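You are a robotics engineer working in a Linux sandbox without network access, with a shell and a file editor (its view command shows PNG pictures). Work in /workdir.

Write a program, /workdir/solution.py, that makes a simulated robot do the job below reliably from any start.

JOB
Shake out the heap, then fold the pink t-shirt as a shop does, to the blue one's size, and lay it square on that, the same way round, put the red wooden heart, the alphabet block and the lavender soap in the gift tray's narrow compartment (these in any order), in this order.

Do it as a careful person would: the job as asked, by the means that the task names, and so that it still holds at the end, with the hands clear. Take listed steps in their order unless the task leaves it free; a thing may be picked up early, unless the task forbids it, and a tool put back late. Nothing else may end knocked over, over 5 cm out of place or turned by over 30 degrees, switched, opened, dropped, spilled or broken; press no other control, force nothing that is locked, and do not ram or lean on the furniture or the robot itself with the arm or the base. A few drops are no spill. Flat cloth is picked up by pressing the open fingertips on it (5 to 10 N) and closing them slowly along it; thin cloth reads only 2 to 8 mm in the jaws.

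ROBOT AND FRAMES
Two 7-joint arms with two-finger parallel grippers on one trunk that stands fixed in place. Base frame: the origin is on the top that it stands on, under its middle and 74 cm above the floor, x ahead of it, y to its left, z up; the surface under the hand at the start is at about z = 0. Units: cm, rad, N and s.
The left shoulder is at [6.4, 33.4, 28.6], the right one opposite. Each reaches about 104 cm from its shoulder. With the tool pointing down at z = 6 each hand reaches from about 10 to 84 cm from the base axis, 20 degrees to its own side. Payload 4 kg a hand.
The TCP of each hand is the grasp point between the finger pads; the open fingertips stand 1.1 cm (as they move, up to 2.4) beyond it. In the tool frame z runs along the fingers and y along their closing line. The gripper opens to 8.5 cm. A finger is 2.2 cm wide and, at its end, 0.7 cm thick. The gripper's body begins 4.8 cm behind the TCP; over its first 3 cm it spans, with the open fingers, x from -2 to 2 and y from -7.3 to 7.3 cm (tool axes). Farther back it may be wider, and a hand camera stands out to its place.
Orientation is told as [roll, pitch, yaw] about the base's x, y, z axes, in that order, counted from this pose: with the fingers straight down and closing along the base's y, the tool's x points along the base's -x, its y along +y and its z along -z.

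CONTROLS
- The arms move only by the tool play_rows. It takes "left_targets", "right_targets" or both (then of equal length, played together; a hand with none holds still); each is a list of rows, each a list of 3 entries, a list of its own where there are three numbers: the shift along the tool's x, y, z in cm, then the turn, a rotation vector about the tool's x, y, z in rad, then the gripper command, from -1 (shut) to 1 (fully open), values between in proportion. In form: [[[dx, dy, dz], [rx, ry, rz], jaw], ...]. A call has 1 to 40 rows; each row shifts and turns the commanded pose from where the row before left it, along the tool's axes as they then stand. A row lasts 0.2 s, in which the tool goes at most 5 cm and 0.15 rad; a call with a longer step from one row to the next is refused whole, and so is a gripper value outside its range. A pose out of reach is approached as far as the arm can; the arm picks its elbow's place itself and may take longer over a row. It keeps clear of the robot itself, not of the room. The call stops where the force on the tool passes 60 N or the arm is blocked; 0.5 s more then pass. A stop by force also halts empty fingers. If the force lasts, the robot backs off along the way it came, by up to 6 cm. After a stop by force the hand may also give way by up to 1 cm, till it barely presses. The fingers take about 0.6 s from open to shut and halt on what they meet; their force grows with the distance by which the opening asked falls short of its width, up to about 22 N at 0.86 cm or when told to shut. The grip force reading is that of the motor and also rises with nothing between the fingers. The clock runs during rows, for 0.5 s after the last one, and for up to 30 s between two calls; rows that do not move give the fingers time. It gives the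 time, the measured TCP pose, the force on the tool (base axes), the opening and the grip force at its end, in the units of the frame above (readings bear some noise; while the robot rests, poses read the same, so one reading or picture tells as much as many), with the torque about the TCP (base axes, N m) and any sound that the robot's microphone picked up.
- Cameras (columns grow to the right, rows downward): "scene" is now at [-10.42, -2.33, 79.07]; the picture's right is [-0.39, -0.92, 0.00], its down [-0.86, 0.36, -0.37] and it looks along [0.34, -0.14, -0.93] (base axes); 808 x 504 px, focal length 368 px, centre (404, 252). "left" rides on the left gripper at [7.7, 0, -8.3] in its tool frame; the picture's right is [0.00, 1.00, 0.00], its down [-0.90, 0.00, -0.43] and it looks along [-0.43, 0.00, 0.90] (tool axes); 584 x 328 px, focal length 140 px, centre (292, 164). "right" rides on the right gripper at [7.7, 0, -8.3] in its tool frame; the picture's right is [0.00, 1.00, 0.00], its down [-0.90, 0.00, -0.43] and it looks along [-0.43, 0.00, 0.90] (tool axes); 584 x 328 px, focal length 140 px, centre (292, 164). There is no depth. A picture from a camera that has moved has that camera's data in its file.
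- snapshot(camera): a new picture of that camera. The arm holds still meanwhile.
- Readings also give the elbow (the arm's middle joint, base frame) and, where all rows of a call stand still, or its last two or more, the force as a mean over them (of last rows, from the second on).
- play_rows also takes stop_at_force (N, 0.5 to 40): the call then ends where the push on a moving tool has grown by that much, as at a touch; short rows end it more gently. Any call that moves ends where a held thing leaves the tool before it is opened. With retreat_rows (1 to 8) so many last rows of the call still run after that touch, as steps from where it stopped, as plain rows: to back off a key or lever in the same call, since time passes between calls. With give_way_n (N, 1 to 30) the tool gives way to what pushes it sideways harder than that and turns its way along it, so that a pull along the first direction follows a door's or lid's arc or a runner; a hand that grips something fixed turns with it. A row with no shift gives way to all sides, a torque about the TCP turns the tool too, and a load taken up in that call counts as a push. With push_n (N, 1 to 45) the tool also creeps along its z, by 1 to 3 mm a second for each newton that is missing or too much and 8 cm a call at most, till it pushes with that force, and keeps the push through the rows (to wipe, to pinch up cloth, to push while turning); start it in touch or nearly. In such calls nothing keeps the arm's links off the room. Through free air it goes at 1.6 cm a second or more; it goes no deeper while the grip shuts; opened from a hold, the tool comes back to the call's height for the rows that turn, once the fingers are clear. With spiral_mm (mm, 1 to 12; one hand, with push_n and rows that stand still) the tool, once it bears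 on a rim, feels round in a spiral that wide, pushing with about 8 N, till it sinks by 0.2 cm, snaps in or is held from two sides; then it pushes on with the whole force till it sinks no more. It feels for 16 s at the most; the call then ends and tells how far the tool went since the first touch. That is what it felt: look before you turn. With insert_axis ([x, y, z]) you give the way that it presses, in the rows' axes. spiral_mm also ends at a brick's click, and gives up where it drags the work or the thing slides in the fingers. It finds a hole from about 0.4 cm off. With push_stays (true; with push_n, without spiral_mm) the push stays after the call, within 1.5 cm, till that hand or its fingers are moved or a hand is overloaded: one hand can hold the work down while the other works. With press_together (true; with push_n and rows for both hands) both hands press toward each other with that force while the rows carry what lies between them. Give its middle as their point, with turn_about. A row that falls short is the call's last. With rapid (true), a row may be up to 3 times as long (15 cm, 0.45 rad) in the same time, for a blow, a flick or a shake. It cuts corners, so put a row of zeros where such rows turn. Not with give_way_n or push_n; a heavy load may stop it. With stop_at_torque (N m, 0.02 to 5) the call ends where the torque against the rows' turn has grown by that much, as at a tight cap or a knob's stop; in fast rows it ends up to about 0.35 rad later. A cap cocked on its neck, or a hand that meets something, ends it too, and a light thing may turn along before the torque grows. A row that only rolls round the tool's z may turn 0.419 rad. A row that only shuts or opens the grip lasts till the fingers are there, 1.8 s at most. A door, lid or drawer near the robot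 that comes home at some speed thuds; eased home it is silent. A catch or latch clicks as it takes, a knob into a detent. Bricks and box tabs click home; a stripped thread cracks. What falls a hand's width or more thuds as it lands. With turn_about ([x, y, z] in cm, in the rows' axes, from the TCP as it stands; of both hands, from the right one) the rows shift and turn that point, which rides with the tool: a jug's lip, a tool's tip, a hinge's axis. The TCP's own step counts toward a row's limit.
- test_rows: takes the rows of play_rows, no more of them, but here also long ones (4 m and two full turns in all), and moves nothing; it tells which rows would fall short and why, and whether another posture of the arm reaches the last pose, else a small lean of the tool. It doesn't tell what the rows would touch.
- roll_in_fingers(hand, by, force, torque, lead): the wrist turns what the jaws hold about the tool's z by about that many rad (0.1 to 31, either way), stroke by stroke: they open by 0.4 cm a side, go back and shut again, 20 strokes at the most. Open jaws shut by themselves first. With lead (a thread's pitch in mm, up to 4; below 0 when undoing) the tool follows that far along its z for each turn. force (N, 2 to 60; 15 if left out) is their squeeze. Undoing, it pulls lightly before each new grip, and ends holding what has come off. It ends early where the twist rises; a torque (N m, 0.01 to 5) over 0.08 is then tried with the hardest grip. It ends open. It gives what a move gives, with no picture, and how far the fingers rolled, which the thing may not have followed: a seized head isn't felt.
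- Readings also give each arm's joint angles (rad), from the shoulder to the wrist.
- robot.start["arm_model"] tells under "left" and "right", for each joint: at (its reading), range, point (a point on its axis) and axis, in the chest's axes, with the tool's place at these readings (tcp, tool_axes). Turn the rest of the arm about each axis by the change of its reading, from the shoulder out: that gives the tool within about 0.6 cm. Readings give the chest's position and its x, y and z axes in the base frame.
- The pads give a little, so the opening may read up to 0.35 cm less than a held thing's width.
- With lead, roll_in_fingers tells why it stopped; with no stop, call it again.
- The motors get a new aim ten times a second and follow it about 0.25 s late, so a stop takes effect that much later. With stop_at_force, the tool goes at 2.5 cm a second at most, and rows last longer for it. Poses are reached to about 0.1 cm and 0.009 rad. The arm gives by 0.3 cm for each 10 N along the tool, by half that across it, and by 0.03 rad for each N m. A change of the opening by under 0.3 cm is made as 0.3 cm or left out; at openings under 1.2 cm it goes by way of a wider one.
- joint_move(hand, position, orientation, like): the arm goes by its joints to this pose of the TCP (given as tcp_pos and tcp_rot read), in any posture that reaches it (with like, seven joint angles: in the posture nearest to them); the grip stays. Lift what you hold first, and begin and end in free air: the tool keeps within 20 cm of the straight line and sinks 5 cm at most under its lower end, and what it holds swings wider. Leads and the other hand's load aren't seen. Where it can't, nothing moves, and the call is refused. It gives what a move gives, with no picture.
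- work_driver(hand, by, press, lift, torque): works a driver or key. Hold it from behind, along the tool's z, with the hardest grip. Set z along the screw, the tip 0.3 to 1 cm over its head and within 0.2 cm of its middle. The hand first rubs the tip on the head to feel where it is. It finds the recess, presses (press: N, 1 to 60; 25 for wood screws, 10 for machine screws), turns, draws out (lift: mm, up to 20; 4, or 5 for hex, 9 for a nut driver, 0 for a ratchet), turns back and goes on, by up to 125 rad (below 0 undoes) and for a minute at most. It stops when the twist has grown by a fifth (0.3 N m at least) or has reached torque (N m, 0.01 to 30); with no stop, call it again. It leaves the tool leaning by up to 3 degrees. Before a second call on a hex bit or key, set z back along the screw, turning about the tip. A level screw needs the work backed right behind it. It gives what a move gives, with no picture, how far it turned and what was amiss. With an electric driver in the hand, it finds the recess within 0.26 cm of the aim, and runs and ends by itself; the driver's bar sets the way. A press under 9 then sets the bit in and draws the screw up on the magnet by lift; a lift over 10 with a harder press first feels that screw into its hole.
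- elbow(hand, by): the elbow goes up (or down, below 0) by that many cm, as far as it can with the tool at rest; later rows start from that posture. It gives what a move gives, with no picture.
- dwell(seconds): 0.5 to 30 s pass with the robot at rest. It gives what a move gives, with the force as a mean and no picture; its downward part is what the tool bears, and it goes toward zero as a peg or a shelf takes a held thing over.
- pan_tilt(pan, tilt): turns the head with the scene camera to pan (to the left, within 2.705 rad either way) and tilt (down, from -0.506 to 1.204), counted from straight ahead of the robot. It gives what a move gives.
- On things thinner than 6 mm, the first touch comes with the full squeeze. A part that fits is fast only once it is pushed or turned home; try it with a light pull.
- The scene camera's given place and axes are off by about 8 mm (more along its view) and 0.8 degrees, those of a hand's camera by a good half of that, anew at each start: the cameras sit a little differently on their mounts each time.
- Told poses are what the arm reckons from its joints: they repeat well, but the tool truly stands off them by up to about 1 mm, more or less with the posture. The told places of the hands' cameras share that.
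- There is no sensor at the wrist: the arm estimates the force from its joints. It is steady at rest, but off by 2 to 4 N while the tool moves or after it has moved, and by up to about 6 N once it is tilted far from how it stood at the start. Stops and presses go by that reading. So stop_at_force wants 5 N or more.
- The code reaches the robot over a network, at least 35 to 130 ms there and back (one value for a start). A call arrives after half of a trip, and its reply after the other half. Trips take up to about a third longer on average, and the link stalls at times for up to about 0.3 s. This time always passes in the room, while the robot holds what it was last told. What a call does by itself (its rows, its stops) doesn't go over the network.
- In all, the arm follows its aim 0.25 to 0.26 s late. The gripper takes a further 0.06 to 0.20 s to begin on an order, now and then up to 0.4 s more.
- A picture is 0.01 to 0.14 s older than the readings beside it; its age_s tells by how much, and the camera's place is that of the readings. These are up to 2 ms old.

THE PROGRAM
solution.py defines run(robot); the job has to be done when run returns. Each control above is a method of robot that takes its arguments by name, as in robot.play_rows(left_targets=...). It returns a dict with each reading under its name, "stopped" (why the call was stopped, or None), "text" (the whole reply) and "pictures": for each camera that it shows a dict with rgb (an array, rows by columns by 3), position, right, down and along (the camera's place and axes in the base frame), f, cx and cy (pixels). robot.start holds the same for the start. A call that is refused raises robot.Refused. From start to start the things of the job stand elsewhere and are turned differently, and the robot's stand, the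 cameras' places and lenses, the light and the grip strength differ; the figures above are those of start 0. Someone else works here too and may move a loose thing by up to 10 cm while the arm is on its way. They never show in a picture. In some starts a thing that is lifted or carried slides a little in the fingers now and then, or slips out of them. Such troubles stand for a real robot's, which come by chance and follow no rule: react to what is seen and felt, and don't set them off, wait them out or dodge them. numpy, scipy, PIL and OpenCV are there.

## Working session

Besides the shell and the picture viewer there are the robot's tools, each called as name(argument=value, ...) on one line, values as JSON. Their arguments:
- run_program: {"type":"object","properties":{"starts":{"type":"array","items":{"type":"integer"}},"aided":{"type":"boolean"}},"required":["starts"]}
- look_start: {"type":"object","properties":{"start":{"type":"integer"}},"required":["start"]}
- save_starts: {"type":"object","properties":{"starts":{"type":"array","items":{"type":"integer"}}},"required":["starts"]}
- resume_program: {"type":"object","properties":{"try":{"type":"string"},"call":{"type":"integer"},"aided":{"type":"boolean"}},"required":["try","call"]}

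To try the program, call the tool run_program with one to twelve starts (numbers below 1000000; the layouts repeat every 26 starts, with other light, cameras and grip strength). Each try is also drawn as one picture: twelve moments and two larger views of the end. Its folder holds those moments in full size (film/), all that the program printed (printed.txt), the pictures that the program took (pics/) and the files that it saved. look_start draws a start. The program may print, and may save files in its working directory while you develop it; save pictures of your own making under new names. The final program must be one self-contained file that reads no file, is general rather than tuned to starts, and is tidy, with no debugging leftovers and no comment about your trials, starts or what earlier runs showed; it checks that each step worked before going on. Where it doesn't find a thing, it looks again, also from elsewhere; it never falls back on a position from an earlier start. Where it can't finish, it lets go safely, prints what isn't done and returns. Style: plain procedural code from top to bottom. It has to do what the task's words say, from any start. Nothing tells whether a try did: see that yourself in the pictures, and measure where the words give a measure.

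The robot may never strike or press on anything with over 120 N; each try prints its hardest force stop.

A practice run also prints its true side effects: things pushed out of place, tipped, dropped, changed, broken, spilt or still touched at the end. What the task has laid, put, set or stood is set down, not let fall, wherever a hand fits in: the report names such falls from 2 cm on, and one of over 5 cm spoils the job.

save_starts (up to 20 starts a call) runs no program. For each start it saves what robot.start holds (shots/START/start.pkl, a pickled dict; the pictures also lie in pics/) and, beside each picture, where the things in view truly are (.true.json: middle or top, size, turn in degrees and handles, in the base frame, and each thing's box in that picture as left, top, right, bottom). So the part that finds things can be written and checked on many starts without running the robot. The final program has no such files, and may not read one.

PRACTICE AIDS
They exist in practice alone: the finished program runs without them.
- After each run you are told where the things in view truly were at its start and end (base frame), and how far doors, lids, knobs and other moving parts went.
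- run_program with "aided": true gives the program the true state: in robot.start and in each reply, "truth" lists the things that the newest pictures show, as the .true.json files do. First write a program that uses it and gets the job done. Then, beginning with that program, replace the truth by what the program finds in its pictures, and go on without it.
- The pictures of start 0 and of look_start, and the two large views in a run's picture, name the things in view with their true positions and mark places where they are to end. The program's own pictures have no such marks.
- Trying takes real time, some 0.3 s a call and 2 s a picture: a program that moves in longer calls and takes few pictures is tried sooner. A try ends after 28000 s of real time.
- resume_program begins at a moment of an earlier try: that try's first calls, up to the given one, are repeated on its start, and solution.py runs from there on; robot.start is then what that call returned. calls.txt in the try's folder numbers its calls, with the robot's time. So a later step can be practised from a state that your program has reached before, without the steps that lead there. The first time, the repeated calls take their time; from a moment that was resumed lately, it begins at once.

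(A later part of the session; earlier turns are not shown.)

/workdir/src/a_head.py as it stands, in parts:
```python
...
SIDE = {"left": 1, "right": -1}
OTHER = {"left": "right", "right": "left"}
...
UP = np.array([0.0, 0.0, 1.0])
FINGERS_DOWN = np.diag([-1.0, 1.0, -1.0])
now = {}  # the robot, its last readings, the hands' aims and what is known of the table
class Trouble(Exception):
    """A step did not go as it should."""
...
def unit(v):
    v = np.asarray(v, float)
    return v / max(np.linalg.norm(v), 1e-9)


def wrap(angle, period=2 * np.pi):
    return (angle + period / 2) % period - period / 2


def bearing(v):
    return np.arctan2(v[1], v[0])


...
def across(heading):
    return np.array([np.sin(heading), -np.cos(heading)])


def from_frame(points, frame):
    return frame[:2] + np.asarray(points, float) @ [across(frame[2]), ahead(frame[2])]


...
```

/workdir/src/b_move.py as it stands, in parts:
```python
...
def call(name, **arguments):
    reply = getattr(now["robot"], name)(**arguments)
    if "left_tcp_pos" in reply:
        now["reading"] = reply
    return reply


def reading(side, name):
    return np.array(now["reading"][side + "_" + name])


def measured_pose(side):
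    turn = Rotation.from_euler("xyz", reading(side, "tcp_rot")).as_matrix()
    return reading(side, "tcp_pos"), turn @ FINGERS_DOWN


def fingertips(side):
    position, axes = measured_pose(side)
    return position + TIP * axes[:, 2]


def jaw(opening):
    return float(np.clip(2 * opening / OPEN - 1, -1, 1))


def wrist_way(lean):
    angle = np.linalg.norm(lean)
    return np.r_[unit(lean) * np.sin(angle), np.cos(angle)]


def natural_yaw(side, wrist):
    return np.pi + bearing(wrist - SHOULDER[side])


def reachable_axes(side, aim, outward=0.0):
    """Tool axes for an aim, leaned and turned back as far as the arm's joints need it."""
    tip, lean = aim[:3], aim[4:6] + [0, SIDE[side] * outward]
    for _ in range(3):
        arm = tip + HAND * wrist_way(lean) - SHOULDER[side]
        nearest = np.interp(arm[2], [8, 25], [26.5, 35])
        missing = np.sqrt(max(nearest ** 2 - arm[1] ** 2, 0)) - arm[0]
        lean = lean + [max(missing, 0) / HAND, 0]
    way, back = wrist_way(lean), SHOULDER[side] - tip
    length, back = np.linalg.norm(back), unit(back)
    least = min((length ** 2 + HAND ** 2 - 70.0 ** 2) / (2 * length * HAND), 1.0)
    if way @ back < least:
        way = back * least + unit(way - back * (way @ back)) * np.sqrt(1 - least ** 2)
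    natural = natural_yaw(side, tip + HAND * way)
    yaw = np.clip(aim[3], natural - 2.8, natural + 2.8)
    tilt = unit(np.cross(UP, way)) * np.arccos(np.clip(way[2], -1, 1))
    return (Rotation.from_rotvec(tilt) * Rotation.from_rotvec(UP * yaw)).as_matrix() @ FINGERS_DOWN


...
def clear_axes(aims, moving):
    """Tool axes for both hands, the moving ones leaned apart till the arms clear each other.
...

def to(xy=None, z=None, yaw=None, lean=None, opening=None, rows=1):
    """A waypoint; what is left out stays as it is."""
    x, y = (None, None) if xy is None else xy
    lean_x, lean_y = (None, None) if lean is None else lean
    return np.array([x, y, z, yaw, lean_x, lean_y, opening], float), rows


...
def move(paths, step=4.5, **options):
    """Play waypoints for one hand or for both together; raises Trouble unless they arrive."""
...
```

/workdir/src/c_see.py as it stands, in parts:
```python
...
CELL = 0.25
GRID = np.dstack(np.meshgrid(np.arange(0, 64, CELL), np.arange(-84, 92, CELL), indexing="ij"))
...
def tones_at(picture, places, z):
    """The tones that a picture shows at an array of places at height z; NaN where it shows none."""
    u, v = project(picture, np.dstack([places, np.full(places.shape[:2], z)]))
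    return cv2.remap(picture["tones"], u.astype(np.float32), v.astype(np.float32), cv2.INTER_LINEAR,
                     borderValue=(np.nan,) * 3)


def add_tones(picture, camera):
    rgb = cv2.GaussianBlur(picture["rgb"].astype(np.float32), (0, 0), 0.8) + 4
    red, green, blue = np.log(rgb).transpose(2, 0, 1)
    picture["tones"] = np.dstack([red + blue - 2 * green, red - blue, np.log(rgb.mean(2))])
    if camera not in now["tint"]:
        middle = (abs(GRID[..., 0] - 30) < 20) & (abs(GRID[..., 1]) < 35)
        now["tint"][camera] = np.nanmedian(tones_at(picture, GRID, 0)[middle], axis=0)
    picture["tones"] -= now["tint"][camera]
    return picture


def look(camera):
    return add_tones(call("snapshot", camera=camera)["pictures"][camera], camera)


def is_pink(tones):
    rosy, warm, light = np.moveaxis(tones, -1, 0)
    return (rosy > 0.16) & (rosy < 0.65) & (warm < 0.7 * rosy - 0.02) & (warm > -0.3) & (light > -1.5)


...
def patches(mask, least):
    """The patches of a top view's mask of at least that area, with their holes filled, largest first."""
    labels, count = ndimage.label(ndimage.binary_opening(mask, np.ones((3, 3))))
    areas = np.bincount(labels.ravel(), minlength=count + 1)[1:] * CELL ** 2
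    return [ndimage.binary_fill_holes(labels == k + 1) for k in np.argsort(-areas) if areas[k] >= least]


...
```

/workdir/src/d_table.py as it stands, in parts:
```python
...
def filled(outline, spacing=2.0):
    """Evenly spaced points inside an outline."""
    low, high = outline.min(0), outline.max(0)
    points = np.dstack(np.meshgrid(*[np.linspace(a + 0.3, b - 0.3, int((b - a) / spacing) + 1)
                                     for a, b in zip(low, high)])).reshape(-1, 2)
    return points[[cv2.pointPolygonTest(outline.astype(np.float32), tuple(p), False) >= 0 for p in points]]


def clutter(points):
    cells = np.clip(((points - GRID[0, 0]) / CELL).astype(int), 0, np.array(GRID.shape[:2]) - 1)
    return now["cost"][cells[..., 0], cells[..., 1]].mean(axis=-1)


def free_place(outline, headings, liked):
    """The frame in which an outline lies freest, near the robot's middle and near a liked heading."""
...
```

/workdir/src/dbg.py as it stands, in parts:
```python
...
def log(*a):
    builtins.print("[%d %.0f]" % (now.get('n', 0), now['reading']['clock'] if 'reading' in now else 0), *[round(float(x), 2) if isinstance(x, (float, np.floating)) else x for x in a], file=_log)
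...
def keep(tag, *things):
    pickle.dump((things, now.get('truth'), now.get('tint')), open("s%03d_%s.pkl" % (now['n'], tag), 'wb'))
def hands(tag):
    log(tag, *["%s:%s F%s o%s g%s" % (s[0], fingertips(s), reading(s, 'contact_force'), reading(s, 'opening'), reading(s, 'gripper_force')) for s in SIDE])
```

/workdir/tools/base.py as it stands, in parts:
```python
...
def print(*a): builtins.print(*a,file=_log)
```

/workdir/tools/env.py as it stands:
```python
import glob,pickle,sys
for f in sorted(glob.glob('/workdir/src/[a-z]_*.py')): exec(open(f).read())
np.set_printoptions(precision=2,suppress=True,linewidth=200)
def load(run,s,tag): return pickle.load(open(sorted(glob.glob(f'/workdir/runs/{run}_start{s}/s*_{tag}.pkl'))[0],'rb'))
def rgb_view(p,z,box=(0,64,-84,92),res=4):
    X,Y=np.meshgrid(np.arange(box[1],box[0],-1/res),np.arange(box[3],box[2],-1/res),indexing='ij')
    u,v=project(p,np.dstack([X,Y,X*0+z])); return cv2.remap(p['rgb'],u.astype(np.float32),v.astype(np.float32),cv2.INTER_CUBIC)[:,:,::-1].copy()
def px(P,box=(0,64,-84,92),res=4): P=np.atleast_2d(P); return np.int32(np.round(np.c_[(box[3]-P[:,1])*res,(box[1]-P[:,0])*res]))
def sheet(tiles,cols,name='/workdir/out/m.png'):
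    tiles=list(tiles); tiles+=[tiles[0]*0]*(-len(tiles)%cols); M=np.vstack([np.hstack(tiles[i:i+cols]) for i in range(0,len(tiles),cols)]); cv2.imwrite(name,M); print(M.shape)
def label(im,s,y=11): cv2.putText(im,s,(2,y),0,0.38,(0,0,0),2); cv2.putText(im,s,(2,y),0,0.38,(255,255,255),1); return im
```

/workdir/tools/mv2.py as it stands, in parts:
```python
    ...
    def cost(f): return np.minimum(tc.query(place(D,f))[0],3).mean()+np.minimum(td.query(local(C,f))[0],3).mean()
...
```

View /workdir/out/m.png

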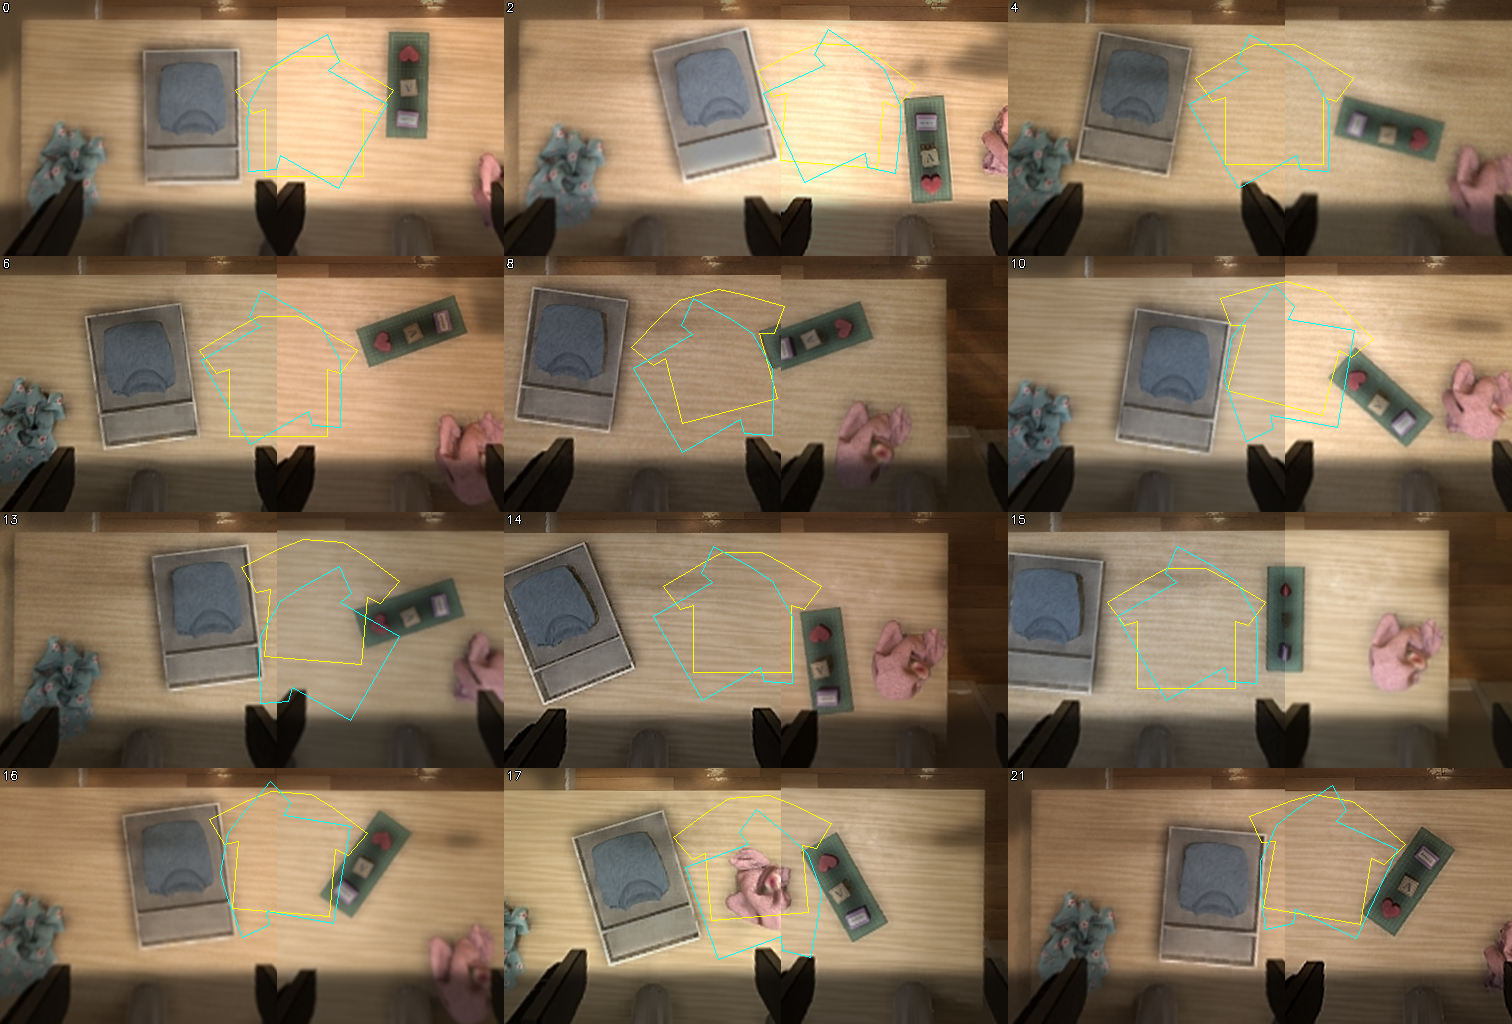

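```bash
cd /workdir; python3 - <<'E'
s=open('src/b_move.py').read()
s=s.replace('''def reachable_axes(side, aim, outward=0.0):''','''def tool_axes(way, yaw):
    tilt = unit(np.cross(UP, way)) * np.arccos(np.clip(way[2], -1, 1))
    return (Rotation.from_rotvec(tilt) * Rotation.from_rotvec(UP * yaw)).as_matrix() @ FINGERS_DOWN


def reachable_axes(side, aim, outward=0.0):''')
s=s.replace('''    yaw = np.clip(aim[3], natural - 2.8, natural + 2.8)
    tilt = unit(np.cross(UP, way)) * np.arccos(np.clip(way[2], -1, 1))
    return (Rotation.from_rotvec(tilt) * Rotation.from_rotvec(UP * yaw)).as_matrix() @ FINGERS_DOWN
''','''    return tool_axes(way, np.clip(aim[3], natural - 2.8, natural + 2.8))
''')
s=s.replace('''def to(xy=None''','''def strain(aims):
    """How badly a pair of aims suits the arms."""
    axes, _, total = clear_axes(aims, SIDE)
    for side, aim in aims.items():
        total += Rotation.from_matrix(tool_axes(wrist_way(aim[4:6]), aim[3]).T @ axes[side]).magnitude()
        total += 0.04 * abs(aim[3] - natural_yaw(side, aim[:3]))
    return total


def aim_at(xy, z, closing, lean=(0, 0)):
    """The aim of a shut hand whose jaws close along a heading."""
    return np.r_[xy, z, closing + np.pi / 2, lean, 0]


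def easiest(plans):
    """Of plans that each list aims for one hand or both, the easiest for the arms.

    A hand may be turned half round throughout. Gives the plan's number, its aims and their strain."""
    best = None
    for number, plan in enumerate(plans):
        turns = [[turn for turn in np.pi * np.arange(-3, 4)
                  if abs(aims[0][3] + turn - natural_yaw(side, aims[0][:3])) < 2.7] for side, aims in plan.items()]
        for choice in itertools.product(*turns):
            turned = {side: np.array(plan[side]) + np.eye(7)[3] * turn for side, turn in zip(plan, choice)}
            total = np.mean([strain({**now["aim"], **dict(zip(turned, aims))}) for aims in zip(*turned.values())])
            if best is None or total < best[2]:
                best = number, turned, total
    return best


def to(xy=None''')
open('src/b_move.py','w').write(s)
E
cat > src/e_grip.py <<'E'
# ---------------------------------------------------------------- taking hold of cloth and letting go

PINCH_OPENING = 4.0


def holds(side):
    return now["aim"][side][6] == 0 and reading(side, "opening") > 0.08


def edge_seen(side, edge, outward, height):
    """The cloth's edge as the hand over it sees it."""
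    steps = np.arange(-3.0, 3.0, 0.1)
    places = edge + steps[:, None, None] * outward + np.linspace(-0.9, 0.9, 7)[:, None] * across(bearing(outward))
    pink = is_pink(tones_at(look(side), places, height + 0.6)).mean(axis=1) > 0.4
    if pink[-1] or not pink.any():
        raise Trouble("the cloth's edge is not where it was")
    return edge + outward * steps[pink].max()


def press_and_shut(outwards):
    """Press the fingertips down and shut the jaws so that the finger on the cloth stays where it is."""
    rows = {}
    for side, outward in outwards.items():
        shift = (measured_pose(side)[1].T @ np.r_[-outward, 0] * PINCH_OPENING / 8).tolist()
        still = [0, 0, 0]
        rows[side + "_targets"] = ([[still, still, jaw(PINCH_OPENING)]] * 2
                                   + [[shift, still, jaw(PINCH_OPENING * k / 4)] for k in (3, 2, 1, 0)]
                                   + [[still, still, -1]])
    call("play_rows", push_n=7, **rows)
    for side in outwards:
        now["aim"][side][[0, 1, 2, 6]] = *fingertips(side), 0


def pinch(aims, outwards, bite=2.5, height=0.0):
    """Pinch the cloth's edge at each hand's aim, and lift it a little."""
    waiting = list(aims)
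    for depth in (bite, bite + 0.8):
        inset = {side: outwards[side] * (PINCH_OPENING / 2 - depth) for side in waiting}
        move({side: [to(z=max(now["aim"][side][2], height + 8), opening=PINCH_OPENING),
                     to(aims[side][:2] + inset[side], height + 8, aims[side][3], aims[side][4:6])] for side in waiting})
        edges = {side: edge_seen(side, aims[side][:2], outwards[side], height) for side in waiting}
        move({side: [to(edges[side] + inset[side], height + 3.5),
                     to(z=height + 0.2 + np.linalg.norm(measured_pose(side)[1][:2, 2]), rows=2)] for side in waiting})
        press_and_shut({side: outwards[side] for side in waiting})
        move({side: [to(z=height + 1.5, rows=2)] for side in waiting})
        waiting = [side for side in waiting if not holds(side)]
        hands('pinched')  #dbg
        if not waiting:
            return
        move({side: [to(z=height + 5)] for side in waiting})
    let_go({side: -outwards[side] for side in aims}, height + 1.0)
    raise Trouble("a pinch took no cloth")


def let_go(ways, z, opening=1.8):
    """Open a little and sweep on along each hand's way, which unrolls the pinched edge; then rise."""
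    starts = {side: now["aim"][side][:2].copy() for side in ways}
    move({side: [to(opening=opening, rows=3), to(starts[side] + 2.1 * way, z + 0.4, rows=3),
                 to(starts[side] + 3.5 * way, z + 1.5, rows=2), to(z=z + 8)] for side, way in ways.items()})


def shake(sides):
    move({side: [to(z=now["aim"][side][2] - 10), to(z=now["aim"][side][2])] * 2 for side in sides},
         step=14, rapid=True)


def pair_now():
    """Middle and span of the two hands, and the heading that has the left one on its left."""
    left, right = now["aim"]["left"][:2], now["aim"]["right"][:2]
    return (left + right) / 2, np.linalg.norm(left - right), wrap(bearing(left - right) - np.pi / 2)


def pair_places(middle, span, heading):
    return {side: middle - sign * span / 2 * across(heading) for side, sign in SIDE.items()}


def carry_pair(middle, z, heading):
    """Lift what both hands hold and bring it, turning with it, over a place."""
    start, span, first = pair_now()
    yaws = {side: now["aim"][side][3] for side in SIDE}
    paths = {side: [to(z=max(now["aim"][side][2], 13))] for side in SIDE}
    for share, height in zip(np.linspace(0, 1, 5), [0.7, 0.95, 1, 1, 1]):
        places = pair_places(start + share * (middle - start), span - 1, first + share * (heading - first))
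        for side in SIDE:
            paths[side].append(to(places[side], z * height, yaws[side] + share * (heading - first), (0, 0)))
    move(paths)


def stretch(widest):
    """Draw the hands apart till the cloth between them is taut; gives their span."""
    middle, span, heading = pair_now()

    def set_span(width):
        move({side: [to(place)] for side, place in pair_places(middle, width, heading).items()})
        return (reading("left", "contact_force") - reading("right", "contact_force"))[:2] @ across(heading)

    span += 0.6
    slack, pull = set_span(span), 0
    while span < widest and pull < 6:
        span += 1.2
        pull = set_span(span) - slack
    set_span(span - 0.8)
    log('span', span, pull)  #dbg
    if not all(map(holds, SIDE)):
        raise Trouble("the cloth slipped from a hand")
    return span
E
cat > src/f_shape.py <<'E'
# ---------------------------------------------------------------- the pink shirt's shape

HALF_SHIRT = np.array([(12.2, 0), (12.2, 16.8), (15.6, 15.8), (19.8, 21.7), (10.5, 27.2), (5, 30)])
SHIRT = np.vstack([HALF_SHIRT, HALF_SHIRT[::-1] * [-1, 1]])
HEM = np.array([(-12.2, 13), (-12.2, 0), (12.2, 0), (12.2, 13)])
SLANT = np.vstack([HALF_SHIRT, SHIRT[6:9]])  # folded from a hem corner to the other side's sleeve
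PRINT = np.array([0, 18.5])


def pink_patch(picture, z=0.7):
    found = patches(is_pink(tones_at(picture, GRID, z)), 40)
    return found[0] if found else None


def hover(side, middle, z):
    """Hold a hand's camera over a place, with the other hand out of its way."""
    other = OTHER[side]
    aside = [40, SIDE[other] * max(SIDE[other] * middle[1] + 28, 15)]
    move({hand: [to(z=max(now["aim"][hand][2], 12)), to(place, z, np.pi, (0, 0), PINCH_OPENING)]
          for hand, place in ((side, middle - [3, 0]), (other, aside))})
    return look(side)


def search_shirt():
    """Where the pink shirt lies, seen from high up with both hands and then from nearer."""
    for x, y in ((44, 30), (34, 18), (34, 48)):
        move({side: [to(z=max(now["aim"][side][2], 20)), to([x, y * sign], 38, np.pi, (0, 0), PINCH_OPENING)]
              for side, sign in SIDE.items()})
        found = [GRID[patch] for patch in (pink_patch(look(side), 3.0) for side in SIDE) if patch is not None]
        if found:
            return max(found, key=len).mean(0)
    raise Trouble("the pink shirt is not in sight")


def look_down(middle, z=30.0, height=0.7):
    """The shirt from straight above: its patch of a top view, and that view."""
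    for _ in range(4):
        picture = hover("left" if middle[1] > 0 else "right", np.maximum(middle, [26, -99]), z)
        patch = pink_patch(picture, height)
        seen = search_shirt() if patch is None else GRID[patch].mean(0)
        if patch is not None and np.linalg.norm(seen - middle) < 7:
            now["shirt"] = seen
            keep('down', {k: v for k, v in picture.items() if k != 'tones'})  #dbg
            return patch, tones_at(picture, GRID, height)
        middle = seen
    raise Trouble("the pink shirt is not where it was seen")


def fit(patch, line, closed=True):
    """The frame in which a line runs best along a patch's edge, and by how much it misses."""
    outside = (ndimage.distance_transform_edt(~patch) - ndimage.distance_transform_edt(patch)) * CELL
    corners = np.vstack([line, line[:1]]) if closed else line
    edge = np.vstack([np.linspace(a, b, int(np.linalg.norm(b - a) / 2) + 2) for a, b in zip(corners, corners[1:])])
    centre = edge.mean(0)
    points = np.vstack([edge, (edge[::4] + centre) / 2]) - centre
    middle, heading = GRID[patch].mean(0), 0.0
    for reach, shifts, swing, turns in ((12, 17, np.pi, 49), (1.5, 7, 0.15, 11), (0.5, 5, 0.03, 5)):
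        middles = middle + np.dstack(np.meshgrid(*[np.linspace(-reach, reach, shifts)] * 2)).reshape(-1, 2)
        best = None
        for turn in heading + np.linspace(-swing, swing, turns):
            misses = at_places(outside, middles[:, None] + from_frame(points, np.array([0, 0, turn])))
            misses[:, len(edge):] = np.maximum(misses[:, len(edge):] + 1, 0)
            errors = np.sqrt((misses ** 2).sum(1) / len(edge))
            if best is None or errors.min() < best[0]:
                best = errors.min(), middles[errors.argmin()], turn
        error, middle, heading = best
    return np.r_[from_frame(-centre, np.r_[middle, heading]), wrap(heading)], error


def shows_print(patch, tones, frame):
    near = np.linalg.norm(GRID - from_frame(PRINT, frame), axis=-1) < 8
    return (near & ndimage.binary_erosion(patch, iterations=4) & ~is_pink(tones)).sum() * CELL ** 2 > 5


def reach_of(points, axis, sign, at):
    """How far points reach along an axis, one way, where the other coordinate has a given value."""
    line = points[abs(points[:, 1 - axis] - at) < 0.6, axis]
    if not len(line):
        raise Trouble("the cloth has no edge where one should be")
    return sign * (sign * line).max()


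def tip_of(points, start):
    """The point of the cloth farthest from a place, and the way it points."""
    distances = np.linalg.norm(points - start, axis=1)
    tip = points[distances > distances.max() - 0.4].mean(0)
    tip = points[np.linalg.norm(points - tip, axis=1).argmin()]
    return tip, unit(tip - points[np.linalg.norm(points - tip, axis=1) < 5].mean(0))
E
python3 - <<'E'
s=open('/workdir/src/d_table.py').read()
a=s.index('def clutter'); 
s=s[:a]+'''def free_place(outline, headings, to_pinch=()):
    """The frame in which an outline lies freest, and most so at the places to be pinched later.

    Among equals it is near the robot's middle and has one of the first headings. Also gives its cost."""
    points = filled(outline)
    centre = points.mean(0)
    weights = np.r_[np.full(len(points), 1 / len(points)), np.full(len(to_pinch), 0.05)]
    points = np.vstack([points, *to_pinch]) - centre
    middles = np.dstack(np.meshgrid(np.arange(24, 46.0), np.arange(-26, 32.0))).reshape(-1, 2)
    best = None
    for heading in headings:
        costs = (at_places(now["cost"], middles[:, None] + from_frame(points, np.array([0, 0, heading]))) @ weights
                 + 0.06 * abs(wrap(heading - headings[0])) + 1e-4 * (((middles - [36, 0]) * [1.5, 1]) ** 2).sum(1))
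        if best is None or costs.min() < best[1]:
            best = np.r_[from_frame(-centre, np.r_[middles[costs.argmin()], heading]), heading], costs.min()
    return best


def around(heading, spread):
    """Headings within a spread of one, that one first."""
    return heading + np.r_[0, np.linspace(-spread, spread, 2 * int(spread / 0.08) + 1)]
'''
open('/workdir/src/d_table.py','w').write(s)
s=open('/workdir/src/c_see.py').read()
s=s.replace('''def add_tones''','''def at_places(view, places):
    cells = np.clip(np.rint((places - GRID[0, 0]) / CELL).astype(int), 0, np.array(view.shape) - 1)
    return view[cells[..., 0], cells[..., 1]]


def add_tones''')
open('/workdir/src/c_see.py','w').write(s)
E
cat > tools/t3.py <<'E'
exec(open('/workdir/tools/env.py').read())
import time
tiles=[]; B=(8,58,-20,32)
for f in sorted(glob.glob('runs/007_start*/s*diag.pkl')+glob.glob('runs/007_start*/s*flat.pkl')+glob.glob('runs/013_start20/s*.pkl')):
    p,t=pickle.load(open(f,'rb'))[:2]; now['tint']={}; add_tones(p,'c')
    if '013' in f:
        if 'T' not in globals(): T=None
        raw=p['tones']+now['tint']['c']; tv=tones_at(p,GRID,0)+now['tint']['c']; m=(abs(GRID[...,0]-14)<3)&(abs(GRID[...,1])<20); p['tones']=raw-np.nanmedian(tv[m],0)
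    patch=pink_patch(p); im=rgb_view(p,.7,B); t0=time.time(); es=[]
    for line,cl,c in ((SHIRT,1,(0,255,255)),(HEM,0,(0,255,0)),(SLANT,1,(255,0,0)),(SLANT*[-1,1],1,(255,128,0))):
        fr,e=fit(patch,line,cl); es.append(e)
        if e<1.6: cv2.polylines(im,[px(from_frame(line,fr),B)],bool(cl),c,1)
        if line is SHIRT: pr=shows_print(patch,tones_at(p,GRID,.7),fr)
    tiles.append(label(im,' '.join('%.1f'%e for e in es)+' A%d %s'%(patch.sum()/16,pr)))
print(time.time()-t0); sheet(tiles,8)
E
python3 tools/t3.py
```

```text
0.16053199768066406
(600, 1664, 3)
```

View /workdir/out/m.png

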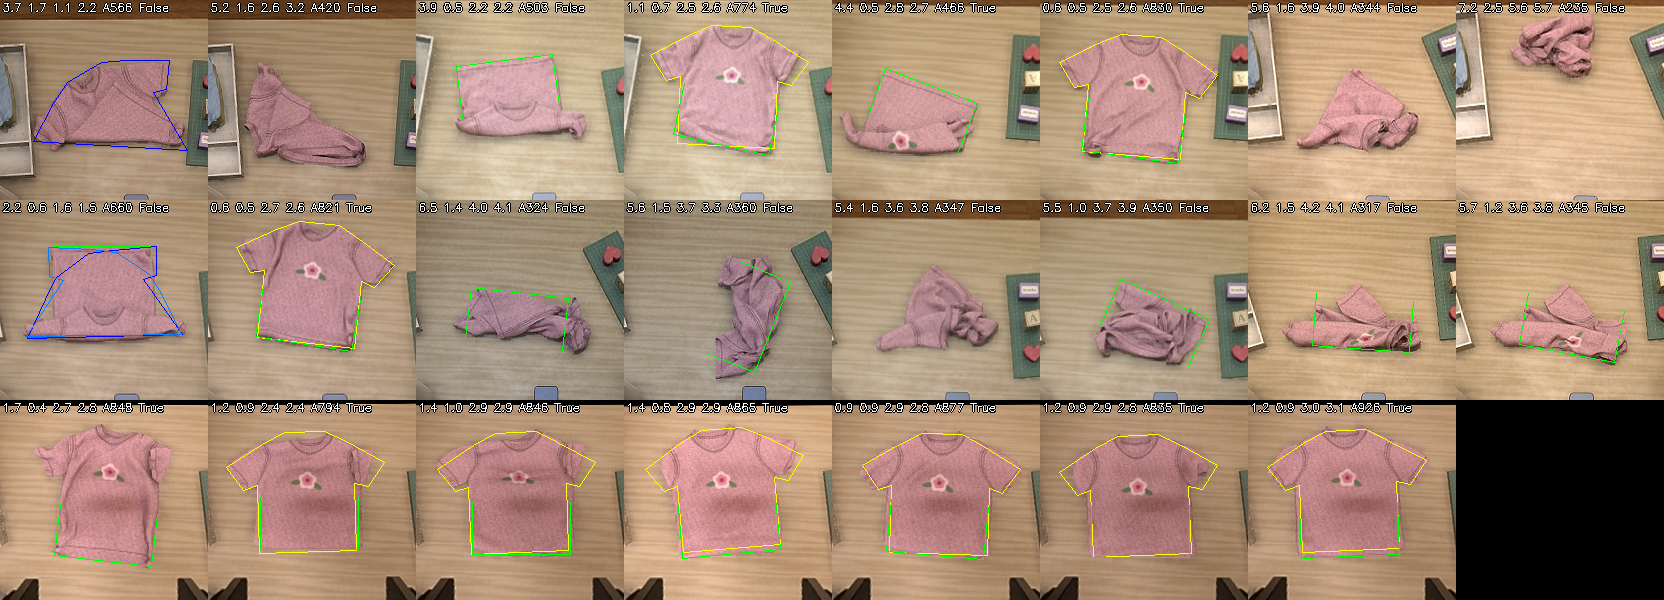

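```bash
cd /workdir; cat > tools/t4.py <<'E'
exec(open('/workdir/tools/env.py').read())
tiles=[]; B=(14,56,-17,29)
for f in sorted(glob.glob('runs/013_start20/s*.pkl'))[-2:]+glob.glob('runs/007_start20/s*flat.pkl'):
    p,t=pickle.load(open(f,'rb'))[:2]; now['tint']={}; add_tones(p,'c')
    if '013' in f:
        raw=p['tones']+now['tint']['c']; tv=tones_at(p,GRID,0)+now['tint']['c']; m=(abs(GRID[...,0]-14)<3)&(abs(GRID[...,1])<20); p['tones']=raw-np.nanmedian(tv[m],0)
    patch=pink_patch(p); im=rgb_view(p,.7,B,12); c=np.array(t['own_corners']+[t['neck']]); print(c.tolist(),t['top_z'],p['position'],p['f'],np.linalg.norm(c[0]-c[1]),np.linalg.norm(c[2]-c[3]))
    for q in px(c[:,:2],B,12): cv2.circle(im,tuple(q),3,(0,255,0),-1)
    e=GRID[patch&~ndimage.binary_erosion(patch)]
    for q in px(e,B,12): cv2.circle(im,tuple(q),0,(255,0,0),-1)
    fr,_=fit(patch,SHIRT); cv2.polylines(im,[px(from_frame(SHIRT,fr),B,12)],True,(0,255,255),1)
    tiles.append(im)
sheet(tiles,3)
E
python3 tools/t4.py
```

```text
[[22.4, 17.8, 0.2], [20.8, -3.7, 0.5], [40.6, -8.7, 0.1], [39.4, 19.7, 0.1], [48.6, 8.0, 0.2]] 2.9 [40.68  5.1  36.64] 139.6 21.561539833694624 28.42534080710379
[[19.6, 17.8, 0.2], [22.2, -4.0, 0.2], [43.7, -12.5, 0.2], [41.0, 24.7, 0.1], [50.7, 7.9, 0.2]] 2.7 [40.7   5.18 36.72] 139.6 21.95449840010015 37.29798922194064
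[[25.7, 19.5, 2.0], [23.5, -3.3, 2.2], [43.2, -14.1, 0.5], [46.8, 23.1, 1.0], [50.8, 3.5, 0.2]] 3.2 [-9.21  0.01 79.66] 308.7 22.90676755895515 37.37713204621243
(504, 1656, 3)
```

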